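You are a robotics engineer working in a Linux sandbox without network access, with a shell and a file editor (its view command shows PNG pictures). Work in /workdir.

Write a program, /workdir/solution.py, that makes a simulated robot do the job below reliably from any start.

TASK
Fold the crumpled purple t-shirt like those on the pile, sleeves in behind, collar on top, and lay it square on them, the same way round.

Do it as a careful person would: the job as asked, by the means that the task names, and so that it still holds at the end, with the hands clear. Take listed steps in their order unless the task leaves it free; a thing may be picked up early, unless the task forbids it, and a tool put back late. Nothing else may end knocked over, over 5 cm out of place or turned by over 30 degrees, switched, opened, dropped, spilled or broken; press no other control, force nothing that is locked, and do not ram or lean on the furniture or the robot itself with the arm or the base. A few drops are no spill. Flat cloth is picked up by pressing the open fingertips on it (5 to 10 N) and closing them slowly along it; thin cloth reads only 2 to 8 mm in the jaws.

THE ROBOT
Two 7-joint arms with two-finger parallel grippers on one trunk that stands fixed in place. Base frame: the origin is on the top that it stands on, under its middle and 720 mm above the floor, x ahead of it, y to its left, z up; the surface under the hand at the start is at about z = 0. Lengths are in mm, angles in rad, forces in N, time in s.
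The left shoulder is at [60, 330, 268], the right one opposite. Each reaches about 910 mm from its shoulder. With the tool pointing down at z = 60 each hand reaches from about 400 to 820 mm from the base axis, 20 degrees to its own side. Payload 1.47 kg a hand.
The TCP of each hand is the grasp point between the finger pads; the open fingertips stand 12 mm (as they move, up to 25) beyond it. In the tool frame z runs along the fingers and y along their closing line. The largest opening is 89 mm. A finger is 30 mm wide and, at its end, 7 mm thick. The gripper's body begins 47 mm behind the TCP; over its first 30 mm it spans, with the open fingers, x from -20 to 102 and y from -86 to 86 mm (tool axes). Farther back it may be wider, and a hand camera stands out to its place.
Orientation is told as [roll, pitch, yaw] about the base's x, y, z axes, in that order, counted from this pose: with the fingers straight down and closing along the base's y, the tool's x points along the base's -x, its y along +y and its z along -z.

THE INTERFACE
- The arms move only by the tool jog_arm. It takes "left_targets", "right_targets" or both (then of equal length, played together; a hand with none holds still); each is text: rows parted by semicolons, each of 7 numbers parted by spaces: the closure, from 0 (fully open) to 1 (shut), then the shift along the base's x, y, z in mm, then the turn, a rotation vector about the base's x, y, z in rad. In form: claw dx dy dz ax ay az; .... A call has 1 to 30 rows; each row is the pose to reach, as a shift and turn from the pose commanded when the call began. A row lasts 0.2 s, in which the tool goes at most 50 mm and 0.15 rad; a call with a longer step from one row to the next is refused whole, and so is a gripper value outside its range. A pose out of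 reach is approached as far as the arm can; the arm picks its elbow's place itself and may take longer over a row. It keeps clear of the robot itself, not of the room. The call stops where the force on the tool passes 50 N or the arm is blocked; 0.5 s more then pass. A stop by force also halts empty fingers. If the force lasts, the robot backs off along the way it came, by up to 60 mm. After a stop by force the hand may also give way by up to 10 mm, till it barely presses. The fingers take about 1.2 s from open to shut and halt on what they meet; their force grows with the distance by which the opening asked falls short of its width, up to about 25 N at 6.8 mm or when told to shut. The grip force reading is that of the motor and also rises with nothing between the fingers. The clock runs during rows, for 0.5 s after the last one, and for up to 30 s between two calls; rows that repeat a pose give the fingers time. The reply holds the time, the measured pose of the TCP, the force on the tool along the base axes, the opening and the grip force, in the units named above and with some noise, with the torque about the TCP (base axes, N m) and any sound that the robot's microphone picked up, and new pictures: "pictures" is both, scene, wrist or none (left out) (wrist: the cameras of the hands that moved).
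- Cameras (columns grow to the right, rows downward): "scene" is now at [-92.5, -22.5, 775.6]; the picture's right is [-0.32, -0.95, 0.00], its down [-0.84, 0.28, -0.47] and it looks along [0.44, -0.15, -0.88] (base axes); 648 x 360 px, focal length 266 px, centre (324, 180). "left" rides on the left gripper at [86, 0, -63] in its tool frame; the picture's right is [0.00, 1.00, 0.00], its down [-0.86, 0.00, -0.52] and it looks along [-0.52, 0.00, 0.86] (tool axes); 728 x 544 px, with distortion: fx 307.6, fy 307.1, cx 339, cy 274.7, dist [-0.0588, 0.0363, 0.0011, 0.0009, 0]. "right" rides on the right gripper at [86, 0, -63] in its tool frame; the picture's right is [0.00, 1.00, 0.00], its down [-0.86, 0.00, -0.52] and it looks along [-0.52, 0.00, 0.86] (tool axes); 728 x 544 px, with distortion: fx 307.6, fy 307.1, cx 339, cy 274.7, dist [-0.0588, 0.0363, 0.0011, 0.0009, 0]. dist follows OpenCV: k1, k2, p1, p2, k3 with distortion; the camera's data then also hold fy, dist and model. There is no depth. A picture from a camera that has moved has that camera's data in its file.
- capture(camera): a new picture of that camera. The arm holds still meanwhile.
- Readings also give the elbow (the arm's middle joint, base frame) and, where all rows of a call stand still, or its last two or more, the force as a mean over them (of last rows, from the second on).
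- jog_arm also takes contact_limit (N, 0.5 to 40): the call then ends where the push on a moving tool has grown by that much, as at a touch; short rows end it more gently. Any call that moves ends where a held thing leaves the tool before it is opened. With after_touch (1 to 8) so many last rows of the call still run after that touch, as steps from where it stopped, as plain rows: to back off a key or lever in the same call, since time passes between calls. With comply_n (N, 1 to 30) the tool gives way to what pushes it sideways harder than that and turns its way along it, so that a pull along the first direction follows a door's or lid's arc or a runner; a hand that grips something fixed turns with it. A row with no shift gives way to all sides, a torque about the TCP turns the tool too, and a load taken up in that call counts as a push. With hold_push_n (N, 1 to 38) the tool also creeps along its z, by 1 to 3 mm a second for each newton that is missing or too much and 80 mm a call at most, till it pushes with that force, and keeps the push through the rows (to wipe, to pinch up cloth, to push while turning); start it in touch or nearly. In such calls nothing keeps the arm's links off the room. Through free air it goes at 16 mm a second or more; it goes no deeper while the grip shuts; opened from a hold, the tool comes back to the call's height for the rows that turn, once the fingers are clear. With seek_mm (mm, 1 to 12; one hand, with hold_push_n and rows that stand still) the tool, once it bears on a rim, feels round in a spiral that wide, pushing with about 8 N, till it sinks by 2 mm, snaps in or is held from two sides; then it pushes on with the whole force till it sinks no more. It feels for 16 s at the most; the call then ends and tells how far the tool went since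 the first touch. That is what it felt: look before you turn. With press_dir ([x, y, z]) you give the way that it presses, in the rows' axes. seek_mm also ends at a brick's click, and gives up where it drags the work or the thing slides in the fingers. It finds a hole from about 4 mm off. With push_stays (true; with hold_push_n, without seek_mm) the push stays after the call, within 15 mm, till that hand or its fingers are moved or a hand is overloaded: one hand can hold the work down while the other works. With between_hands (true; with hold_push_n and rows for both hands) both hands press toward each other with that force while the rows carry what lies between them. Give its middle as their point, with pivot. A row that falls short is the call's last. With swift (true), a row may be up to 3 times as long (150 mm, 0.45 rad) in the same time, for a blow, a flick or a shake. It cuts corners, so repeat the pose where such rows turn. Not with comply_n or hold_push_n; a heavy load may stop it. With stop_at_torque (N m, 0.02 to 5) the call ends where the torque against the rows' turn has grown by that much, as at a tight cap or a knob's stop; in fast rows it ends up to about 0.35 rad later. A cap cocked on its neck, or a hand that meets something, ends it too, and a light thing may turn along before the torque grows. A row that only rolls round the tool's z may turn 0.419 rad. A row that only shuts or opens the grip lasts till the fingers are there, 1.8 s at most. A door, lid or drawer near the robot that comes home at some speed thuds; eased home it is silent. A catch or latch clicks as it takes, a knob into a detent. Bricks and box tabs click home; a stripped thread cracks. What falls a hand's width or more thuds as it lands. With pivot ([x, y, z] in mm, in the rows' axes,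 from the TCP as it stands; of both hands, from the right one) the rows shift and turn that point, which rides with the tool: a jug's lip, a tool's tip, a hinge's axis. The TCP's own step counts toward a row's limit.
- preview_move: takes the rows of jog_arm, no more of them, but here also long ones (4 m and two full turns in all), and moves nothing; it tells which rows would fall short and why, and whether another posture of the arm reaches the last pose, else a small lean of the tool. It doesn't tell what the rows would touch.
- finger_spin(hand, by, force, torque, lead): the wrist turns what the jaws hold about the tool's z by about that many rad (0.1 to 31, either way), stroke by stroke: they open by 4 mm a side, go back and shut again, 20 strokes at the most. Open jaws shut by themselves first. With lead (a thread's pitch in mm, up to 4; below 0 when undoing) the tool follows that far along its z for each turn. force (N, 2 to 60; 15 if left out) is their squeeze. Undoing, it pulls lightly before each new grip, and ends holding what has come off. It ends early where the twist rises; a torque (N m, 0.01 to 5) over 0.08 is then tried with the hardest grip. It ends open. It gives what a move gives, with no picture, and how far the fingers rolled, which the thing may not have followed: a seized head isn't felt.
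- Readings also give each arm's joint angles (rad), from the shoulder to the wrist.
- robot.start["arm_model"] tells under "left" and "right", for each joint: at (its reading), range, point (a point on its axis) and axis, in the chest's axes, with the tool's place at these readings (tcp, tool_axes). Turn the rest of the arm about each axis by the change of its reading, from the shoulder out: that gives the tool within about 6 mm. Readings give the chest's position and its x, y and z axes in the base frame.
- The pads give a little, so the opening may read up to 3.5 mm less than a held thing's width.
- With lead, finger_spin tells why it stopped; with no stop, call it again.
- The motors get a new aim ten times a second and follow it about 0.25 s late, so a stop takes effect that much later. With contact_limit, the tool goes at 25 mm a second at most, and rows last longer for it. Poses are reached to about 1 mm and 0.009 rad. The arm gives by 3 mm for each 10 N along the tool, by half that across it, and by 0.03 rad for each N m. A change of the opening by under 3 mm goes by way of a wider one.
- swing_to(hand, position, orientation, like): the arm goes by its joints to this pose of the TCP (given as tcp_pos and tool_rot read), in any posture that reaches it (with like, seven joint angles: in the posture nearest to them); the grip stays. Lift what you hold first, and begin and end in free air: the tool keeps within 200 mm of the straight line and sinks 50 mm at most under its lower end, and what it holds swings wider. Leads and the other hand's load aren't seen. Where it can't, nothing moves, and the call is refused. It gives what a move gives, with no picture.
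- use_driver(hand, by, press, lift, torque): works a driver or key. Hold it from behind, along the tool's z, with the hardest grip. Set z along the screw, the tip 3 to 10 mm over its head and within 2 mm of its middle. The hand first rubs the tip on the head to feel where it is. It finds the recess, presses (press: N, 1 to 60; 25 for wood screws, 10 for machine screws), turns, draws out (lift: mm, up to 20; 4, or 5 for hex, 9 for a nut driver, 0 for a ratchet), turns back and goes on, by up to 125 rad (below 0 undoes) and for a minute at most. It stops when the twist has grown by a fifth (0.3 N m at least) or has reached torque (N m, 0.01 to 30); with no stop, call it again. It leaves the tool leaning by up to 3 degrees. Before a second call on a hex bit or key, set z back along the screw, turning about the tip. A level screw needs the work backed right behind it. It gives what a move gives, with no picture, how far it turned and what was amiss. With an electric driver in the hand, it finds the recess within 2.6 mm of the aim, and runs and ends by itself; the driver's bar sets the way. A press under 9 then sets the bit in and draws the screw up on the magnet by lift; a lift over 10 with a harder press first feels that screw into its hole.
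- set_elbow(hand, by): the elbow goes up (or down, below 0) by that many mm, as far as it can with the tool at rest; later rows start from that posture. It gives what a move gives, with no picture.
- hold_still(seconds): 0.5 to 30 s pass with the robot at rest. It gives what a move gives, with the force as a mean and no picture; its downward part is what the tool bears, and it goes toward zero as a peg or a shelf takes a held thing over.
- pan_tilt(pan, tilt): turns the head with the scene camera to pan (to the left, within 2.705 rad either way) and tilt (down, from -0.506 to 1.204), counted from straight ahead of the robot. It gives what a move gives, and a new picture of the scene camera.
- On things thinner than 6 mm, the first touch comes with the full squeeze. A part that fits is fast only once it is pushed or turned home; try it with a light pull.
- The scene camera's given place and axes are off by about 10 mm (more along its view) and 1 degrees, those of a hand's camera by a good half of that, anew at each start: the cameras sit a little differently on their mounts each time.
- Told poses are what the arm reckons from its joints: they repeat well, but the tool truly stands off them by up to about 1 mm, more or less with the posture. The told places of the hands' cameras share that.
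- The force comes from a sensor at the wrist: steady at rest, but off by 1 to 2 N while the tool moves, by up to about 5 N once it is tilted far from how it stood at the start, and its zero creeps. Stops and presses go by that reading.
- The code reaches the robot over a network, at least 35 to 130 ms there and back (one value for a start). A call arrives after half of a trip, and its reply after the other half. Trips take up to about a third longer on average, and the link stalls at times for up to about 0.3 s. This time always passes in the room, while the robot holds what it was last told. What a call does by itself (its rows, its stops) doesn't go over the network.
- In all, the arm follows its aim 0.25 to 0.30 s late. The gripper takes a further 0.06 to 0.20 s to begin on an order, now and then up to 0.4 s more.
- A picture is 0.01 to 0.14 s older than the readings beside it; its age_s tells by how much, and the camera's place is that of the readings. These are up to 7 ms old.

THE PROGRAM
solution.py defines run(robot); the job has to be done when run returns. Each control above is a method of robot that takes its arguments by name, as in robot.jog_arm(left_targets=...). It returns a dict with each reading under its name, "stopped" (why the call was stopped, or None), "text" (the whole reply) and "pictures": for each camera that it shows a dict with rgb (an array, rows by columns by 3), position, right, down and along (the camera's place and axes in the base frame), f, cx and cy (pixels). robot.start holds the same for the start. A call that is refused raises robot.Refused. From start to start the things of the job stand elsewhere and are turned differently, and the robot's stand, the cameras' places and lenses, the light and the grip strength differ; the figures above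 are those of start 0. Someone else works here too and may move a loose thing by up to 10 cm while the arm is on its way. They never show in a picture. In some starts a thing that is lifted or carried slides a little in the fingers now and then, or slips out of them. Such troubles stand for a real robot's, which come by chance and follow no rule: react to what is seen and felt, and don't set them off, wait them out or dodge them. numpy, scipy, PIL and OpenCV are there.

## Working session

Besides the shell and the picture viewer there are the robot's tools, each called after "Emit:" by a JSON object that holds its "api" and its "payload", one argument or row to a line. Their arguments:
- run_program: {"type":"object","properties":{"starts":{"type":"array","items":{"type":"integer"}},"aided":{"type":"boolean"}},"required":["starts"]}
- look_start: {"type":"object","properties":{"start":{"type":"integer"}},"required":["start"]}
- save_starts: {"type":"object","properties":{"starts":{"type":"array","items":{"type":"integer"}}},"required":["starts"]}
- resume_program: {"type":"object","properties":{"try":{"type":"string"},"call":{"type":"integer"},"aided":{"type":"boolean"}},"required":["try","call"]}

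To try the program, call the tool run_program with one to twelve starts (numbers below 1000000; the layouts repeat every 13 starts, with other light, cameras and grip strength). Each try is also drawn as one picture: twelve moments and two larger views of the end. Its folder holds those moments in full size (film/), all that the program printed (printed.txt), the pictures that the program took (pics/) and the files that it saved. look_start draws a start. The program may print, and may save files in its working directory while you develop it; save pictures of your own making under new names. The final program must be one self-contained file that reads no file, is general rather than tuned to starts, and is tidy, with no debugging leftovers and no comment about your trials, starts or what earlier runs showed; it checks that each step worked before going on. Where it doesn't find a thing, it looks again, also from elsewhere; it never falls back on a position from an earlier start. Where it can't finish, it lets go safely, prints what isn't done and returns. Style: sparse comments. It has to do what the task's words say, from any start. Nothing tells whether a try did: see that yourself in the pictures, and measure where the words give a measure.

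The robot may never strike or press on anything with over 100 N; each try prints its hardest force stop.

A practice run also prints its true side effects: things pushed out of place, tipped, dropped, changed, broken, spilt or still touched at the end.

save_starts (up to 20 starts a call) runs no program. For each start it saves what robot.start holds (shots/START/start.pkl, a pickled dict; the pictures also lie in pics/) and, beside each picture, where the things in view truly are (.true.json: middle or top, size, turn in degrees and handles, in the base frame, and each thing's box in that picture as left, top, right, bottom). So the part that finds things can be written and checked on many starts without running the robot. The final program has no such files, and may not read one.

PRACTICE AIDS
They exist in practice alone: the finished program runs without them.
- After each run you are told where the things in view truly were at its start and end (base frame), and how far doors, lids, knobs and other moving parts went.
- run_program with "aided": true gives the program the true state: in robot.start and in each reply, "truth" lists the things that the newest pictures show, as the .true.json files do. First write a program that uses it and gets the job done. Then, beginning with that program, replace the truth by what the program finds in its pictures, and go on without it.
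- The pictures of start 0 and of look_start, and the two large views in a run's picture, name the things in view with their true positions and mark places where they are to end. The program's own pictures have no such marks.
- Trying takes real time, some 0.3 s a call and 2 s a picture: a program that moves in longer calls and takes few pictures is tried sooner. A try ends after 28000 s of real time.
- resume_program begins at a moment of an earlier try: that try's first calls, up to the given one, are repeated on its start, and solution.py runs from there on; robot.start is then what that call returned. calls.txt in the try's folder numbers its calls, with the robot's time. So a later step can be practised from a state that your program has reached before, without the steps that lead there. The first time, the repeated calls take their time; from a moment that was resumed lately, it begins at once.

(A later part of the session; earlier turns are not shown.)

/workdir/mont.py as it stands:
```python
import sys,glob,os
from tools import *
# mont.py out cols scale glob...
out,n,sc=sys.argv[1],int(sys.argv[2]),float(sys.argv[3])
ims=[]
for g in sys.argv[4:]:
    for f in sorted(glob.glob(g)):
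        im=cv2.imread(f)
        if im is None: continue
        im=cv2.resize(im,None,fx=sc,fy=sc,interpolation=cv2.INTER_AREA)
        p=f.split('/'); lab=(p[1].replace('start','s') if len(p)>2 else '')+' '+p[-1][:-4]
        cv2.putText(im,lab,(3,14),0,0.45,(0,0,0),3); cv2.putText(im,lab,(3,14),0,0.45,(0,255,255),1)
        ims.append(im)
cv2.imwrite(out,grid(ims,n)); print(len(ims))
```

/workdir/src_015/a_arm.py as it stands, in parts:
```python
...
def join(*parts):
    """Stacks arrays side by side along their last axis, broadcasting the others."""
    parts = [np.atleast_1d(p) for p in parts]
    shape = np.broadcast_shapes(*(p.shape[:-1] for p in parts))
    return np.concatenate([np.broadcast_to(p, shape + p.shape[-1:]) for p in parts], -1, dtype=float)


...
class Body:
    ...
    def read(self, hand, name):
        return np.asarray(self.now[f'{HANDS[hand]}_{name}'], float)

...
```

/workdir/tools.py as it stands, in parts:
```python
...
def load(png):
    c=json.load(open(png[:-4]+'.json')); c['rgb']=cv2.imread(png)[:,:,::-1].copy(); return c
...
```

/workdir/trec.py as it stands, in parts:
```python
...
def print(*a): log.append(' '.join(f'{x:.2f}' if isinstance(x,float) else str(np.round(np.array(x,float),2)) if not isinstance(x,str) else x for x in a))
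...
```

```bash
cd /workdir && cat trec.py trec2.py mkset.py rounds.py; cat world.py wall.sh; cat tcal.py; ls runs dev
```

```text
import sys,pickle,builtins,time
from tools import load,top,grid
from world import table_of
exec(''.join(open(f'src/{n}.py').read() for n in ('a_arm','b_see')))
np.set_printoptions(precision=2,suppress=True,linewidth=200)
S=pickle.load(open('set.pkl','rb')); part=int(sys.argv[1]); R={}
log=[]
def print(*a): log.append(' '.join(f'{x:.2f}' if isinstance(x,float) else str(np.round(np.array(x,float),2)) if not isinstance(x,str) else x for x in a))
for i,(f,(cs,neck,pile,err)) in enumerate(S.items()):
    if i%2!=part or (len(sys.argv)>2 and sys.argv[2] not in f): continue
    k=int(f.split('start')[1].split('/')[0])%13
    v=View([remounted(load(f),err)],6); v.single_out(Pose(pile[:2],np.radians(pile[2]+90)),hull_mask(table_of(k)))
    log.clear(); r={}
    if v.cloth.sum()>500:
        for n,fn in (('face',find_face),('hem',find_hem),('sh',find_shoulders)):
            p=fn(v); r[n]=p and (p.at,p.angle)
    R[f]=(r,list(log))
pickle.dump(R,open(f'/tmp/rec{part}.pkl','wb'))
import sys,pickle
from tools import *
S=pickle.load(open('set.pkl','rb')); R={}
for p in (0,1): R.update(pickle.load(open(f'/tmp/rec{p}.pkl','rb')))
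G={'face':[],'hem':[],'sh':[],'none':[]}
for f,(cs,neck,pile,err) in S.items():
    if f not in R: continue
    r,log=R[f]; kind=next((n for n in r if r[n]),'none')
    c=cs[:,:2].mean(0); Q=370; res=4.0
    im=top(load(f),c[0]-Q,c[0]+Q,c[1]-Q,c[1]+Q,res,6)[:,:,::-1].copy()
    px=lambda p:(int((c[1]+Q-p[1])/res),int((c[0]+Q-p[0])/res))
    for n,(s,l),col in (('face',(153,-241),(0,255,0)),('hem',(150,-450),(0,0,255)),('sh',(130,-52),(255,255,0))):
        if r.get(n):
            at,a=r[n]; L=np.array([np.cos(a),np.sin(a)]); Sv=np.array([L[1],-L[0]])
            for m in (1,-1): cv2.circle(im,px(at+m*s*Sv+l*L),3,col,-1)
    name=f.split('/')[1][:3][1:]+'s'+f.split('start')[1].split('/')[0]+' '+f.split('/')[-1][:3]
    cv2.putText(im,name,(3,12),0,0.4,(0,255,255),1); G[kind].append(im)
    if len(sys.argv)>1 and any(a in name for a in sys.argv[1:]): print(name,'|'.join(log))
print({k:len(v) for k,v in G.items()})
cv2.imwrite('v/a.png',grid(G['face']+G['hem']+G['sh'],10)); cv2.imwrite('v/b.png',grid(G['none'],12))
import sys,re,glob,pickle,os
from tools import *
# mkset.py run: (file, truth corners, neck, pile, mount errors) of each round's picture
S=pickle.load(open('set.pkl','rb')) if os.path.exists('set.pkl') else {}
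for d in sorted(glob.glob(f'runs/{sys.argv[1]}_start*')):
    T=open(d+'/log.txt').read(); m=re.search(r'mount_errors \[\[(.*?)\]\n \[(.*?)\]\]',T)
    if not m: continue
    err=np.array([[float(x) for x in g.split()] for g in m.groups()])/[57,57,57,1,1,1]
    pics=sorted(glob.glob(d+'/pics/*.png')); nums=[int(p.split('/')[-1][:3]) for p in pics if 'scene' not in p]; caps=[x for x in nums if nums.count(x)==1]
    last=prev=None; first=True
    for l in T.split('\n'):
        if '>> taken' in l: n=caps.pop(0)
        m=re.search(r"own_corners': (\[\[.*?\]\]).*neck': (\[.*?\])",l)
        if m: cs=np.array(eval(m.group(1))); neck=np.array(eval(m.group(2)))
        m=re.match(r'   truth pile (\[.*\]) (.*)',l)
        if m and eval(m.group(1))[2]>20: pile=(*eval(m.group(1))[:2],float(m.group(2)))
        if re.match('shoulders|half|VIEW',l) and n!=last:
            last=n; f=[p for p in pics if int(p.split('/')[-1][:3])==n][-1]
            if prev is None or np.abs(cs-prev).max()>8: S[f]=(cs,neck,pile,err[int('right' in f)])
            prev=cs
pickle.dump(S,open('set.pkl','wb')); print(len(S))
import sys,re,glob
from tools import *
# rounds.py out run start [first n]: the rectified picture that each round started from
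out,run=sys.argv[1],sys.argv[2]; ims=[]
first=int(sys.argv[4]) if len(sys.argv)>4 else 0; N=int(sys.argv[5]) if len(sys.argv)>5 else 99
for k in sys.argv[3].split(','):
    d=f'runs/{run}_start{k}'; L=open(d+'/log.txt').read().split('\n'); n=0; last=None; r=0; mid=None; got=[]
    calls=open(d+'/calls.txt').read().split('\n')
    pics=sorted(glob.glob(d+'/pics/*.png'))
    nums=[int(p.split('/')[-1][:3]) for p in pics if 'scene' not in p]; caps=[x for x in nums if nums.count(x)==1]
    for i,l in enumerate(L):
        if '>> taken' in l: n=caps.pop(0)
        m=re.search(r"own_corners': (\[\[.*?\]\]).*neck': (\[.*?\])",l)
        if m: cs=np.array(eval(m.group(1))); neck=eval(m.group(2))
        if re.match('shoulders|half',l) and n!=last:
            last=n; f=[p for p in pics if int(p.split('/')[-1][:3])<=n+0][-1]
            got.append((f,cs,neck,l))
    for f,cs,neck,l in got[first:first+N]:
        c=cs[:,:2].mean(0); R=370; res=2.6
        im=top(load(f),c[0]-R,c[0]+R,c[1]-R,c[1]+R,res,6)[:,:,::-1].copy()
        for p,t in zip([*cs,neck],'HHSSN'):
            cv2.putText(im,t,(int((c[1]+R-p[1])/res)-4,int((c[0]+R-p[0])/res)+4),0,0.4,(255,255,255),1)
        cv2.putText(im,f's{k} '+f.split('/')[-1][:3],(3,14),0,0.45,(0,255,255),1); ims.append(im)
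cv2.imwrite(out,grid(ims,6)); print(len(ims))
"""Stand-in world: drawn cloth states + kinematics. usage: world.py layouts..."""
import sys,os,time,glob,pickle,runpy,cv2,numpy as np
from fake import Fake,Rot,R0
import tcal as G
from tools import load,grid
V=lambda *a: np.array(a,float)
def table_of(k):
    k=0 if k==6 else k
    f=f'/workdir/v/table{k}.npy'
    if not os.path.exists(f):
        m=np.any([G.morph(G.View(load(p),0).kind==G.GREEN,cv2.MORPH_OPEN,8) for p in glob.glob(f'/workdir/runs/014_start{k}/pics/*.png')],0)
        np.save(f,cv2.boxPoints(cv2.minAreaRect(G.GRID[G.pieces(m,1e5)[0]])))
    return np.load(f)
PU,YE,WH,GR=(120,60,160),(240,200,60),(235,235,235),(70,110,80)
def mirror(p): return np.array(p+[(-a,b) for a,b in p[::-1]],float)
KEY=[(mirror([(35,-105),(47,-178)]),YE),(mirror([(52,-188),(52,-228)]),WH)]
DIAG=[(np.array([(-172,-467),(-174,-190),(-212,-209),(-267,-117),(-148,-39),(-56,0),(-30,-13),(0,-17),(30,-13),(56,0),(148,-39),(267,-117),(212,-209),(174,-191)],float),PU)]+KEY
HALF=[(mirror([(0,-10),(56,0),(174,-18),(174,-60),(260,-130),(205,-210),(174,-190),(174,-240)]),PU)]+KEY
PILE=[(mirror([(103,-30+3),(101,-250+3)])+[0,27],PU)]+[(p+[0,5],c) for p,c in KEY]
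class World(Fake):
    def __init__(s,k):
        super().__init__(k,lambda n:[]); s.table=table_of(k); t=G.T[k]; s.pile=G.Pose(t[:2],np.radians(t[2]+90)); s.k=k
        import json
        c=[t for f in ('scene','left','right') for t in json.load(open(f'/workdir/shots/{k}/pics/000_{f}.true.json'))['things'] if t['name']=='purple t-shirt'][0]
        m=V(*c['centre'][:2]); s.shirt=[(m+0.8*(np.array(c['corners'])[:,:2]-m),PU)]
        s.claw={'left':0,'right':0}; s.path=[]; s.ims=[]; s.rng=np.random.default_rng(k); s.t=0
        s.mount={}
        for h in s.ch:
            p,R=s.pose(h); c=s.start['pictures'][h]; s.mount[h]=(R.T@(c['position']-p),R.T@np.array([c['right'],c['down'],c['along']]).T)
        s.start['pictures']={h:s.shot(h) for h in ('left','right')}|{'scene':s.start['pictures']['scene']}
    def pose(s,h):
        p,R,_,_=s.ch[h].forward(s.q[h]); return p[0],R[0]
    def render(s,c):
        H,W=c['rgb'].shape[:2]; im=np.full((H,W,3),(200,190,170),np.uint8)
        def fill(P,z,col):
            P=np.concatenate([np.linspace(a,b,25) for a,b in zip(P,np.roll(P,-1,0))])
            d=np.c_[P,np.full(len(P),z)]-c['position']; ax=np.array([c['right'],c['down'],c['along']]); q=d@ax.T
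            q[:,2]=np.maximum(q[:,2],np.hypot(q[:,0],q[:,1])/2.2)
            cv2.fillPoly(im,[np.rint(G.project(c,(q@ax+c['position']).astype(np.float32))).astype(np.int32)],col)
        fill(s.table,0,GR)
        for P,col in s.shirt: fill(P,5,col)
        for P,col in PILE: fill(s.pile.shifted(0,110)(*P.T),35,col)
        return dict(c,rgb=im)
    def shot(s,h):
        p,R=s.pose(h); a=R@s.mount[h][1]
        return s.render(dict(s.st['pictures'][h],position=p+R@s.mount[h][0],right=a[:,0],down=a[:,1],along=a[:,2]))
    def capture(s,camera): return dict(text='',stopped=None,pictures={camera:s.shot(camera)})
    def pan_tilt(s,pan,tilt):
        a=V(np.cos(pan)*np.cos(tilt),np.sin(pan)*np.cos(tilt),-np.sin(tilt)); r=V(np.sin(pan),-np.cos(pan),0)
        return dict(s.reply(),pictures={'scene':s.render(dict(s.st['pictures']['scene'],along=a,right=r,down=np.cross(a,r)))})
    def reply(s):
        r=super().reply(); r['pictures']={}; r['time']=round(s.t,1)
        for h in s.ch: r[h+'_finger_gap']=max(3.,89*(1-s.claw[h]))
        return r
    def swing_to(s,**k): s.t+=2; return super().swing_to(**k)
    def snap(s,label):
        im=np.full((G.NX,G.NY,3),200,np.uint8); P=lambda a:[np.array([G.px(p) for p in a])]
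        cv2.fillPoly(im,P(s.table),GR[::-1])
        for A,col in [(s.pile.shifted(0,110)(*A.T),c) for A,c in PILE]+s.shirt: cv2.fillPoly(im,P(A),col[::-1])
        for c in ((60,330),(60,-330),(0,0)): cv2.circle(im,G.px(c),30,(255,255,255),-1)
        for h,col in (('left',(0,0,255)),('right',(255,200,0))):
            A=[p[:2] for hh,p in s.path if hh==h]
            if A: cv2.polylines(im,P(A),False,col,3); cv2.circle(im,G.px(A[0]),8,col,-1)
        im=cv2.resize(im[50:520,100:780][::-1,::-1],None,fx=.4,fy=.4,interpolation=cv2.INTER_AREA); cv2.putText(im,f'{s.k} {label}',(3,14),0,.5,(0,0,0)); s.ims.append(im); s.path=[]
    def jog_arm(s,**k):
        hs=[h for h in s.ch if h+'_targets' in k]; tip=lambda h:s.pose(h)[0]+25*s.pose(h)[1][:,2]
        was={h:s.claw[h] for h in hs}; p0={h:tip(h) for h in hs}
        for h in hs:
            p,R=s.pose(h); last=np.zeros(7)
            for row in k[h+'_targets'].split(';'):
                v=np.array(row.split(),float); assert np.linalg.norm(v[1:4]-last[1:4])<=50 and (Rot.from_rotvec(v[4:])*Rot.from_rotvec(last[4:]).inv()).magnitude()<=0.15,(v,last)
                last=v; s.q[h]=s.ch[h].solve(s.q[h],p[None]+v[1:4],(Rot.from_rotvec(v[4:]).as_matrix()@R)[None],3,w=V(1,1,.3,1,1,1,1)); s.claw[h]=v[0]
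                if v[0]>0.99 or (v[0]==0 and tip(h)[2]<10): s.path.append((h,tip(h)))
        s.t+=0.5+0.2*len(k[hs[0]+'_targets'].split(';'))
        h=hs[0]
        if s.claw[h]==0 and p0[h][2]<10 and tip(h)[2]<10:
            d=(tip(h)-p0[h])[:2]; s.pile=G.Pose(s.pile.at+d-30*G.unit(d),s.pile.angle); s.snap('push')
        if was[h]>.99 and s.claw[h]<.9 and s.path:
            A=[p for hh,p in s.path if hh==h]; d=G.unit((A[-1]-A[-min(5,len(A))])[:2]); at=np.mean([tip(x)[:2] for x in hs],0); F=G.Pose(at,G.bearing(d))
            span=G.norm(tip(hs[0])-tip(hs[-1]))
            if len(hs)==1: s.shirt=[(F(*mirror([(5,15),(90,-200),(90,-380),(10,-490)]).T),PU)]; lab='trail'
            elif span>330:
                sg=s.rng.choice([1,-1]); u=V(.782,.623)
                s.shirt=[(F(sg*((P-[47.5,-292])@u),-((P-[47.5,-292])@G.perp(u))),c) for P,c in DIAG]; lab='lay'
            elif span>230: s.shirt=[(F.shifted(0,51)(*P.T),c) for P,c in HALF]; lab='half'
            else: s.shirt=[]; lab='side'
            s.snap(lab)
        r=s.reply()
        if k.get('pictures'): r['pictures']={h:s.shot(h) for h in hs}
        return r
if __name__=='__main__':
    rows=[]
    for k in map(int,sys.argv[2:]):
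        os.makedirs(f'/tmp/d/start{k}',exist_ok=True); os.chdir(f'/tmp/d/start{k}'); w=World(k); t=time.time()
        g={}; exec(compile(open('/workdir/solution.py').read(),'/workdir/solution.py','exec'),g); g['mount_errors']=lambda shots: np.zeros((2,6)); g['ROUNDS']=8
        g['run'](w); g['_LOG'].close()
        print(k,'real',round(time.time()-t),'sim',round(w.t),' | '.join(l.strip()[:110] for l in open('log.txt') if l[0]!='#' and not l.startswith(('half','shoulders','cpu','hems','side','inspect'))))
        rows+=(w.ims+[np.zeros((188,272,3),np.uint8)]*7)[:7]
    cv2.imwrite('/workdir/v/'+sys.argv[1],grid(rows,7))
sh build.sh; (python world.py a.png ${1-0 1 2 3 4 5} > /tmp/o1 2>&1 &  python world.py b.png ${2-7 8 9 10 11 12} > /tmp/o2 2>&1; wait); cat /tmp/o1 /tmp/o2 | sed 's/\[[^]]*\] -\?[0-9]* \[[^]]*\]//g; s/search/S/g; s/ground/g/g; s/np.float[0-9]*//g'
python -c "
import cv2,numpy as np
cv2.imwrite('v/c.png',np.vstack([cv2.imread('v/a.png'),cv2.imread('v/b.png')]))"
import glob,re,time
from tools import load,grid
exec(open('src/a_arm.py').read()); exec(open('src/b_see.py').read())
np.set_printoptions(precision=1,suppress=True,linewidth=150)
T={0:(349,256,-179),6:(349,256,-179),1:(449,256,-179),4:(549,256,-179),2:(278,427,-134),7:(278,569,-134),11:(278,569,-134),9:(349,498,-134),3:(427,75,136),10:(427,5,136),8:(569,-66,136),5:(505,-249,91),12:(555,-299,91)}
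def draw(v,c,R=330,res=2):
    im=np.zeros((NX,NY,3),np.uint8); im[:]=np.array([[0,0,0],[90,90,90],[160,40,120],[40,110,40],[0,220,240],[230,230,230],[30,30,30]],np.uint8)[v.kind]
    cs,_=cv2.findContours(v.cloth.astype(np.uint8),cv2.RETR_LIST,1); cv2.drawContours(im,cs,-1,(0,128,255)); return im
def px(p): return tuple(np.rint((np.array(p)-[X0,Y0])/RES).astype(int)[::-1].tolist())
def crop(im,c,R):
    j,i=px(c); R=int(R/RES); im=cv2.copyMakeBorder(im,R,R,R,R,0); return im[i:i+2*R,j:j+2*R][::-1,::-1].copy()
if __name__=='__main__':
  ims=[]
  for k in (0,1,2,3,4,5,7,8,9,10,11,12):
    fs=[f for f in sorted(glob.glob(f'runs/014_start{k}/pics/*.png')) if 'scene' not in f][2:]
    t=Pose(T[k][:2],np.radians(T[k][2]+90))
    a,b=load(fs[4]),load(fs[5]); d=np.degrees(wrap(bearing(np.array(a['right']))-bearing(np.array(b['right']))))
    e=mount_error(a,b) if abs(d)>150 else np.zeros(2); out=[]
    for p in (a,b):
        for ee in (0*e,e):
            P,sc=find_pile(View(tilted(p,ee),35)); out+=[t.local(P.at)]
    print(k,round(d),np.degrees(e),*out,round(np.degrees(wrap(P.angle-t.angle)),1),round(sc,2),[round(find_pile(View(load(f),35))[1],2) for f in fs[:4]])
    v=View(load(fs[6]),8).hide(t); c=pieces(v.cloth,6000)[0]; im=draw(v,0); E=loose_ends(GRID[c])
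    for i,p in enumerate(E[:3]): cv2.circle(im,px(p),4-i,(255,255,0),-1)
    ims.append(cv2.resize(crop(im,GRID[c].mean(0),200),None,fx=1.5,fy=1.5))
  cv2.imwrite('v/a.png',grid(ims,4))
  ims=[]
  for f in sorted(glob.glob('runs/013_*/v_left.png'))+sorted(glob.glob('runs/011_*/a_diag_left.png'))[:4]+sorted(glob.glob('runs/011_*/b_half_left.png'))[:4]+sorted(glob.glob('runs/013_*/t0*.png'))[:5]:
    v=View(load(f),4).hide(Pose((555,-299),np.pi)); t=time.time(); F,sc=find_shoulders(v); im=draw(v,0)
    for p in F(*outline((SHOULDER,2),(SLEEVE[:2],1))[:,:2].T): cv2.circle(im,px(p),1,(255,255,0),-1)
    im=crop(im,GRID[v.cloth].mean(0),330); cv2.putText(im,f'{sc:.2f} {time.time()-t:.1f}',(3,14),0,.5,(0,255,255)); ims.append(im)
  cv2.imwrite('v/b.png',grid(ims,5))
dev:
e1.py
e2.py
e3.py
e4.py
e5.py
e6.py
e7.py
e8.py
kin.py
lib0.py
lib1.py
pre.py
see.py

runs:
002_start0
003_start0
003_start1
003_start4
003_start6
004_start12
004_start17
004_start25
004_start38
004_start4
004_start51
005_start103
005_start116
005_start12
005_start129
005_start25
005_start38
005_start51
005_start64
005_start77
005_start90
006_start17
006_start4
007_start17
007_start30
007_start4
008_start103
008_start116
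008_start12
008_start25
008_start38
008_start51
008_start64
008_start77
008_start90
009_start103
009_start116
009_start12
009_start25
009_start38
009_start51
009_start64
009_start77
009_start90
010_start103
010_start116
010_start12
010_start25
010_start38
010_start51
010_start64
010_start77
010_start90
011_start103
011_start116
011_start12
011_start129
011_start142
011_start25
011_start38
011_start51
011_start64
011_start77
011_start90
012_start7
013_start103
013_start116
013_start12
013_start20
013_start25
013_start38
013_start51
013_start64
013_start7
013_start77
013_start90
014_start0
014_start1
014_start10
014_start11
014_start12
014_start2
014_start3
014_start4
014_start5
014_start7
014_start8
014_start9
015_start0
015_start1
015_start10
015_start11
015_start12
015_start2
015_start3
015_start4
015_start5
015_start7
015_start8
015_start9
```

```bash
cd /workdir && (python trec.py 0 & python trec.py 1; wait; python trec2.py) 2>&1 | tail -30
```

```text
{'face': 2, 'hem': 8, 'sh': 21, 'none': 131}
```

View /workdir/v/a.png

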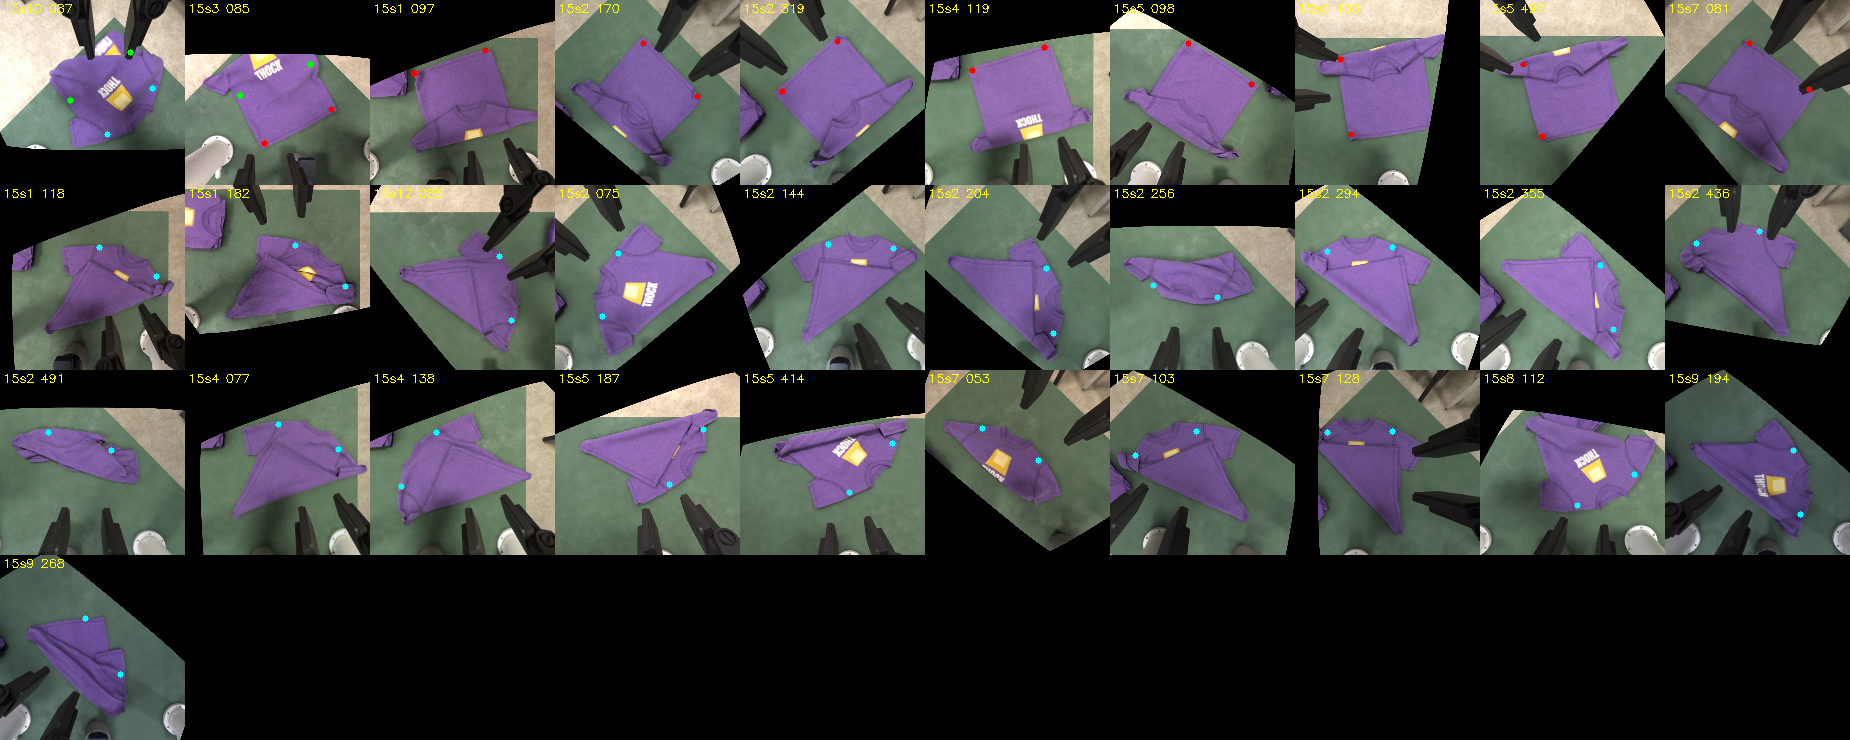

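View /workdir/v/b.png

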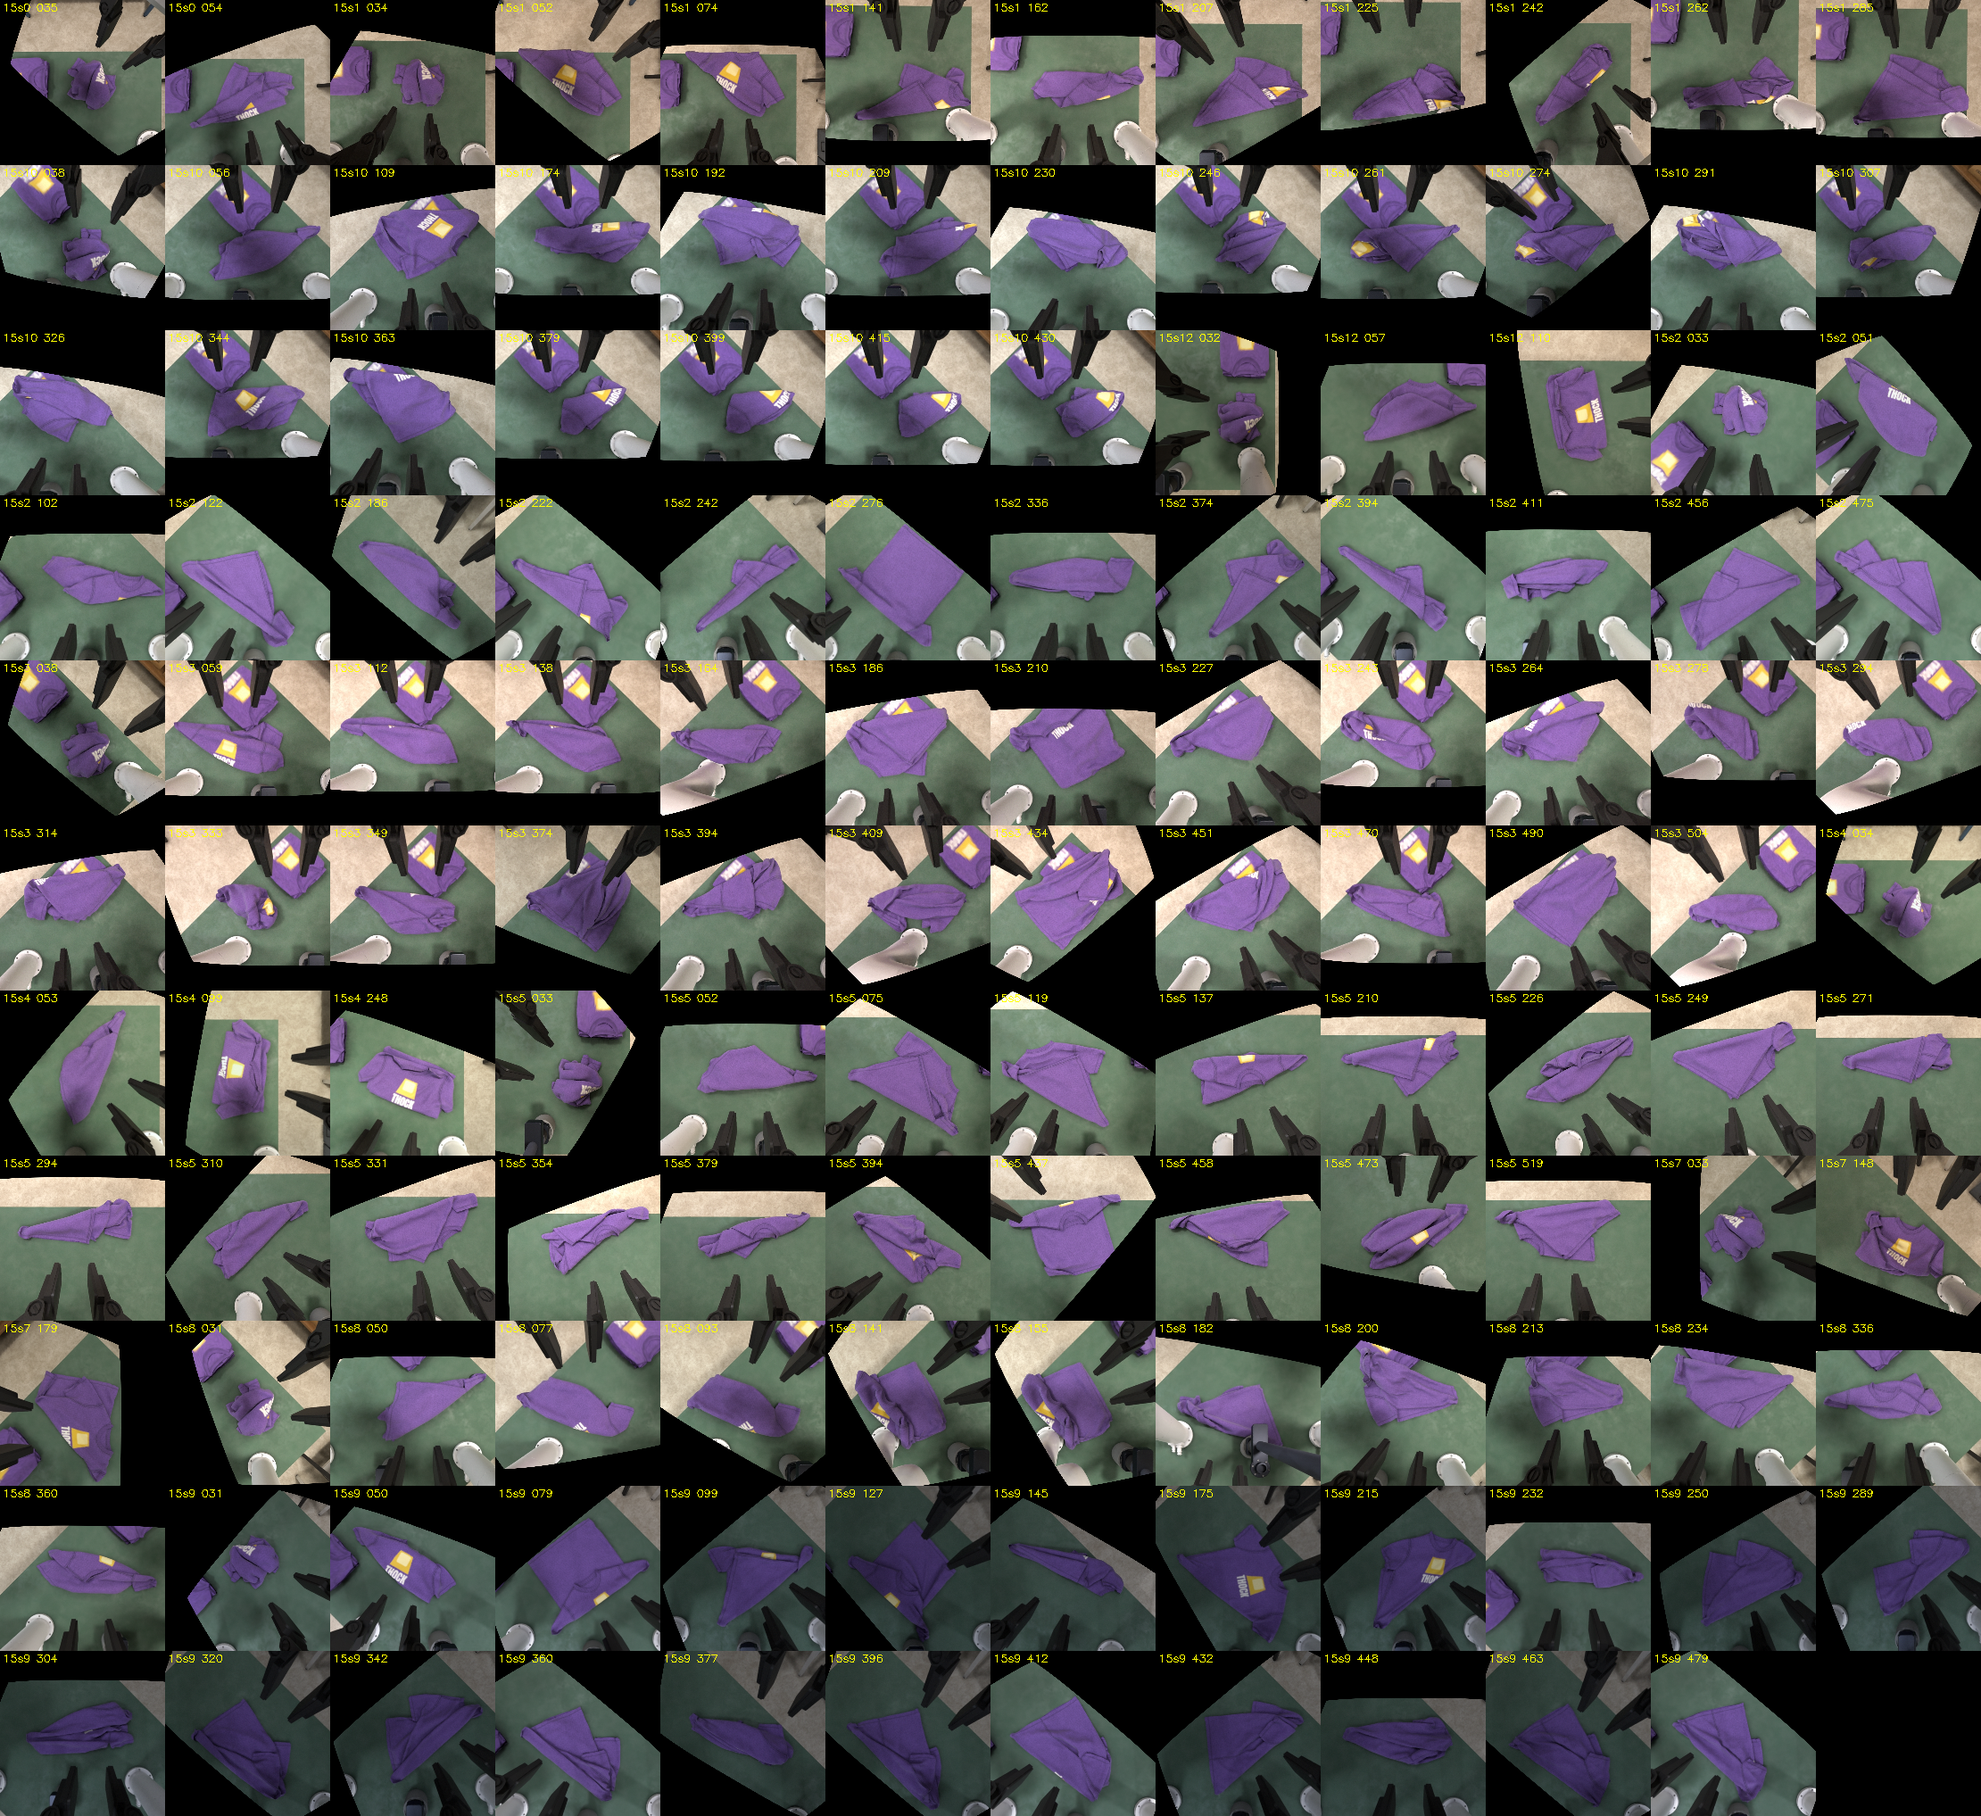

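```bash
cd /workdir && cat tools.py && cat > t3.py <<'E'
import glob,pickle
from tools import *
exec(''.join(open(f'src/{n}.py').read() for n in ('a_arm','b_see')))
np.set_printoptions(precision=2,suppress=True,linewidth=200)
import matplotlib
E
python - <<'E'
import glob,sys
sys.path.insert(0,'/workdir')
from tools import *
exec(''.join(open(f'/workdir/src/{n}.py').read() for n in ('a_arm','b_see')))
np.set_printoptions(precision=2,suppress=True,linewidth=200)
for k in range(20):
  for cam in ('left','right'):
    p=load(f'/workdir/shots/{k}/pics/000_{cam}.png')
    rgb=cv2.GaussianBlur(p['rgb'],(0,0),0.8).astype(np.float32)+6
    a,b=np.log(rgb[...,0]/rgb[...,1]),np.log(rgb[...,2]/rgb[...,1]); v=rgb.max(2)
    g=(a<-0.15)&(v>40); pu=(a>0.1)&(b>0.3)
    f=np.zeros_like(g); f[440:520,120:170]=1; f&=v<70
    q=lambda m:(np.percentile(a[m],[5,50,95]),np.percentile(b[m],[5,50,95]),np.percentile(v[m],[5,50,95]).round()) if m.sum()>100 else ''
    print(k,cam[0],'G',*q(g),'F',*q(f),'P',*q(pu))
E
```

```text
import numpy as np, cv2, pickle, json
def project(cam,P):
    P=np.asarray(P,float); d=P-np.asarray(cam['position'])
    x=d@np.asarray(cam['right']); y=d@np.asarray(cam['down']); z=d@np.asarray(cam['along'])
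    zz=np.maximum(z,1e-6); x=x/zz; y=y/zz
    ok=z>1
    if 'dist' in cam:
        k1,k2,p1,p2,k3=cam['dist']; r2=x*x+y*y; ok&=r2<3
        q=1+k1*r2+k2*r2*r2+k3*r2**3
        x,y=x*q+2*p1*x*y+p2*(r2+2*x*x), y*q+p1*(r2+2*y*y)+2*p2*x*y
    u=cam['f']*x+cam['cx']; v=cam.get('fy',cam['f'])*y+cam['cy']
    return np.stack([np.where(ok,u,-1e4),np.where(ok,v,-1e4)],-1)
def top(cam,x0=-300,x1=900,y0=-700,y1=800,res=2.,z=0):
    xs=np.arange(x1,x0,-res); ys=np.arange(y1,y0,-res)
    X,Y=np.meshgrid(xs,ys,indexing='ij')
    uv=project(cam,np.stack([X,Y,X*0+z],-1)).astype(np.float32)
    return cv2.remap(cam['rgb'],uv[...,0],uv[...,1],cv2.INTER_LINEAR)
def load(png):
    c=json.load(open(png[:-4]+'.json')); c['rgb']=cv2.imread(png)[:,:,::-1].copy(); return c
def grid(ims,n):
    h=max(i.shape[0] for i in ims); w=max(i.shape[1] for i in ims)
    ims=[cv2.copyMakeBorder(i,0,h-i.shape[0],0,w-i.shape[1],0) for i in ims]
    while len(ims)%n: ims.append(np.zeros_like(ims[0]))
    return np.vstack([np.hstack(ims[i:i+n]) for i in range(0,len(ims),n)])
0 l G [-0.23 -0.16 -0.15] [-0.2  -0.18  0.19] [ 61. 104. 114.] F [-0.05  0.02  0.14] [-0.2  -0.14 -0.07] [11. 22. 41.] P [0.25 0.31 0.34] [0.4  0.53 0.57] [ 68. 116. 143.]
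0 r G [-0.2  -0.16 -0.15] [-0.21 -0.18  0.19] [ 54. 104. 122.] F [0.   0.04 0.1 ] [-0.15 -0.07  0.  ] [15. 29. 57.] P [0.23 0.3  0.33] [0.4  0.51 0.55] [ 69. 120. 153.]
1 l G [-0.21 -0.16 -0.15] [-0.22 -0.19  0.19] [ 68. 120. 136.] F [0.   0.09 0.19] [-0.22 -0.13 -0.04] [14. 31. 42.] P [0.27 0.35 0.38] [0.38 0.52 0.57] [ 68. 136. 165.]
1 r G [-0.2  -0.16 -0.15] [-0.24 -0.22  0.18] [ 60. 103. 113.] F [0.05 0.11 0.17] [-0.19 -0.12 -0.05] [16. 28. 43.] P [0.27 0.33 0.38] [0.36 0.46 0.51] [ 51. 108. 144.]
2 l G [-0.23 -0.2  -0.17] [-0.2  -0.18 -0.15] [102. 142. 149.] F [0.   0.1  0.13] [-0.15 -0.11  0.  ] [39. 41. 51.] P [0.2  0.3  0.32] [0.39 0.55 0.58] [117. 156. 191.]
2 r G [-0.24 -0.21 -0.17] [-0.21 -0.19 -0.16] [ 86. 123. 132.] F [0.   0.06 0.11] [-0.15 -0.1  -0.03] [22. 32. 36.] P [0.19 0.26 0.29] [0.38 0.49 0.55] [ 64. 145. 165.]
3 l G [-0.19 -0.16 -0.15] [-0.21 -0.17  0.2 ] [ 83. 128. 139.] F [0.04 0.1  0.17] [-0.14 -0.06  0.  ] [17. 43. 61.] P [0.32 0.36 0.38] [0.48 0.56 0.58] [138. 167. 177.]
3 r G [-0.21 -0.18 -0.16] [-0.2  -0.17  0.15] [ 66. 109. 126.] F [0.03 0.08 0.11] [-0.13 -0.08 -0.03] [22. 38. 41.] P [0.21 0.27 0.3 ] [0.39 0.48 0.53] [ 69. 137. 164.]
4 l G [-0.18 -0.15 -0.15] [-0.32 -0.26  0.13] [ 77. 141. 148.] F [0.03 0.13 0.18] [-0.25 -0.18 -0.13] [14. 33. 48.] P [0.29 0.35 0.38] [0.34 0.45 0.48] [ 88. 168. 185.]
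4 r G [-0.21 -0.18 -0.15] [-0.26 -0.24 -0.22] [ 86. 143. 163.] F [0.   0.03 0.1 ] [-0.21 -0.12 -0.07] [19. 33. 42.] P [0.21 0.27 0.31] [0.33 0.42 0.48] [ 75. 175. 197.]
5 l G [-0.19 -0.17 -0.15] [-0.23 -0.2  -0.16] [106. 133. 141.] F [0.02 0.09 0.15] [-0.2  -0.12 -0.04] [14. 38. 54.] P [0.26 0.32 0.35] [0.41 0.5  0.54] [100. 134. 155.]
5 r G [-0.22 -0.2  -0.17] [-0.19 -0.17  0.17] [ 71. 113. 138.] F [0.04 0.04 0.07] [-0.08 -0.04 -0.02] [43. 49. 52.] P [0.24 0.29 0.31] [0.43 0.54 0.56] [ 71. 133. 154.]
6 l G [-0.21 -0.17 -0.15] [-0.18 -0.16  0.21] [ 73.  97. 114.] F [0.   0.1  0.14] [-0.13 -0.08  0.  ] [13. 31. 41.] P [0.23 0.32 0.35] [0.41 0.56 0.6 ] [ 69. 124. 157.]
6 r G [-0.19 -0.17 -0.15] [-0.18 -0.16  0.15] [ 80. 123. 136.] F [0.02 0.08 0.15] [-0.13 -0.05  0.  ] [20. 34. 51.] P [0.23 0.31 0.37] [0.38 0.51 0.58] [ 42.  97. 156.]
7 l G [-0.22 -0.19 -0.16] [-0.21 -0.19 -0.15] [ 83.  99. 110.] F [0.08 0.12 0.15] [-0.19 -0.13 -0.09] [25. 28. 30.] P [0.22 0.31 0.33] [0.39 0.55 0.58] [ 90. 132. 142.]
7 r G [-0.18 -0.16 -0.15] [-0.25 -0.23  0.15] [ 73.  99. 113.] F [0.07 0.14 0.2 ] [-0.23 -0.15 -0.08] [25. 28. 33.] P [0.26 0.32 0.35] [0.33 0.45 0.5 ] [ 81. 122. 140.]
8 l G [-0.2  -0.18 -0.16] [-0.2  -0.17 -0.14] [ 78. 114. 125.] F [0.   0.06 0.1 ] [-0.13 -0.07 -0.03] [13. 34. 51.] P [0.23 0.3  0.33] [0.39 0.53 0.56] [ 82. 130. 156.]
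8 r G [-0.2  -0.17 -0.15] [-0.21 -0.19  0.11] [ 79. 121. 147.] F [0.04 0.08 0.11] [-0.14 -0.1  -0.06] [21. 37. 40.] P [0.22 0.28 0.31] [0.36 0.47 0.51] [ 92. 145. 178.]
9 l G [-0.24 -0.21 -0.18] [-0.12 -0.1  -0.07] [ 82.  99. 109.] F [0.   0.05 0.12] [-0.07  0.    0.06] [17. 29. 52.] P [0.19 0.28 0.3 ] [0.45 0.63 0.66] [ 88. 138. 152.]
9 r G [-0.28 -0.24 -0.21] [-0.11 -0.08 -0.06] [58. 73. 79.] F [-0.06  0.    0.11] [0.   0.05 0.12] [11. 17. 32.] P [0.17 0.23 0.27] [0.51 0.61 0.67] [ 45.  93. 108.]
10 l G [-0.22 -0.2  -0.17] [-0.16 -0.13 -0.08] [ 83. 115. 134.] F [0.   0.03 0.1 ] [-0.08 -0.03  0.05] [14. 38. 56.] P [0.25 0.3  0.32] [0.48 0.6  0.62] [116. 152. 169.]
10 r G [-0.22 -0.19 -0.16] [-0.15 -0.13  0.18] [ 60. 121. 130.] F [0.   0.06 0.12] [-0.14 -0.07  0.  ] [16. 32. 46.] P [0.21 0.26 0.29] [0.45 0.54 0.58] [ 56. 149. 179.]
11 l G [-0.2  -0.17 -0.15] [-0.21 -0.18 -0.16] [109. 127. 147.] F [0.02 0.06 0.16] [-0.18 -0.04  0.  ] [25. 50. 66.] P [0.24 0.33 0.35] [0.39 0.54 0.57] [125. 179. 194.]
11 r G [-0.26 -0.22 -0.19] [-0.17 -0.14 -0.12] [114. 143. 156.] F [-0.04  0.    0.07] [-0.07  0.    0.04] [26. 42. 61.] P [0.16 0.23 0.26] [0.39 0.52 0.57] [ 68. 185. 220.]
12 l G [-0.17 -0.16 -0.15] [-0.24 -0.22 -0.2 ] [ 93. 125. 132.] F [0.07 0.09 0.14] [-0.19 -0.14 -0.07] [17. 40. 55.] P [0.28 0.33 0.35] [0.38 0.47 0.51] [ 85. 125. 154.]
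12 r G [-0.21 -0.16 -0.15] [-0.23 -0.21  0.16] [ 67. 111. 124.] F [0.05 0.1  0.15] [-0.22 -0.16 -0.1 ] [14. 29. 44.] P [0.25 0.32 0.35] [0.34 0.46 0.51] [ 56. 107. 140.]
13 l G [-0.24 -0.16 -0.15] [-0.19 -0.16  0.23] [ 63.  98. 110.] F [0.04 0.15 0.18] [-0.15 -0.11 -0.08] [16. 34. 37.] P [0.27 0.34 0.36] [0.4  0.55 0.59] [ 65. 121. 153.]
13 r G [-0.21 -0.16 -0.15] [-0.19 -0.17  0.22] [ 56.  90. 103.] F [0.03 0.11 0.17] [-0.15 -0.07  0.  ] [12. 21. 36.] P [0.23 0.31 0.38] [0.38 0.51 0.57] [ 30.  78. 123.]
14 l G [-0.22 -0.19 -0.16] [-0.19 -0.16 -0.09] [ 83. 122. 138.] F [0.   0.08 0.11] [-0.1  -0.06 -0.03] [27. 38. 41.] P [0.22 0.29 0.32] [0.41 0.55 0.58] [ 74. 140. 174.]
14 r G [-0.24 -0.21 -0.17] [-0.16 -0.14 -0.09] [ 89. 150. 166.] F [-0.04  0.    0.04] [-0.05  0.    0.04] [28. 52. 57.] P [0.17 0.24 0.28] [0.42 0.52 0.57] [ 77. 155. 215.]
15 l G [-0.22 -0.18 -0.16] [-0.15 -0.12  0.22] [ 77. 114. 124.] F [0.   0.05 0.15] [-0.11  0.03  0.08] [16. 32. 47.] P [0.22 0.32 0.34] [0.44 0.61 0.63] [ 63. 144. 160.]
15 r G [-0.22 -0.18 -0.16] [-0.15 -0.14 -0.11] [104. 126. 138.] F [0.   0.07 0.14] [-0.08  0.    0.06] [19. 30. 42.] P [0.19 0.28 0.3 ] [0.41 0.54 0.59] [109. 161. 179.]
16 l G [-0.19 -0.17 -0.15] [-0.19 -0.16  0.17] [ 86. 120. 131.] F [0.02 0.07 0.13] [-0.11 -0.05  0.  ] [14. 34. 53.] P [0.3  0.34 0.36] [0.48 0.57 0.58] [134. 161. 169.]
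16 r G [-0.22 -0.16 -0.15] [-0.19 -0.16  0.2 ] [ 68. 100. 120.] F [0.03 0.09 0.14] [-0.13 -0.1   0.  ] [22. 35. 44.] P [0.21 0.28 0.34] [0.36 0.47 0.53] [ 39.  87. 119.]
17 l G [-0.19 -0.16 -0.15] [-0.18 -0.16 -0.13] [ 77. 106. 115.] F [0.04 0.13 0.15] [-0.11 -0.07 -0.03] [27. 32. 36.] P [0.23 0.32 0.35] [0.4  0.55 0.59] [ 90. 136. 150.]
17 r G [-0.21 -0.19 -0.16] [-0.17 -0.14 -0.11] [ 74. 120. 135.] F [-0.03  0.03  0.1 ] [-0.11 -0.04  0.03] [15. 31. 48.] P [0.18 0.25 0.29] [0.4  0.51 0.57] [ 81. 158. 186.]
18 l G [-0.22 -0.2  -0.17] [-0.18 -0.16 -0.12] [106. 123. 140.] F [0.02 0.04 0.07] [-0.12 -0.08 -0.05] [22. 54. 62.] P [0.24 0.28 0.3 ] [0.46 0.54 0.57] [132. 163. 179.]
18 r G [-0.19 -0.16 -0.15] [-0.21 -0.18  0.19] [ 88. 122. 131.] F [0.05 0.1  0.18] [-0.22 -0.11 -0.05] [16. 42. 52.] P [0.25 0.34 0.37] [0.37 0.51 0.56] [ 63. 128. 161.]
19 l G [-0.25 -0.21 -0.18] [-0.21 -0.18  0.14] [ 60. 121. 139.] F [-0.07  0.05  0.11] [-0.19 -0.12 -0.05] [12. 26. 45.] P [0.18 0.27 0.3 ] [0.39 0.53 0.57] [ 74. 140. 170.]
19 r G [-0.24 -0.21 -0.18] [-0.2  -0.18 -0.09] [ 60. 115. 134.] F [-0.05  0.03  0.1 ] [-0.14 -0.07  0.  ] [14. 25. 37.] P [0.18 0.26 0.28] [0.41 0.52 0.55] [ 70. 132. 161.]
```

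```bash
cd /workdir && python mont.py v/a.png 3 0.8 runs/015_start9/pics/175_*.png runs/015_start9/pics/079_*.png runs/015_start9/pics/127_*.png runs/015_start5/pics/075_*.png runs/015_start2/pics/276_*.png runs/015_start7/pics/053_*.png
```

```text
6
```

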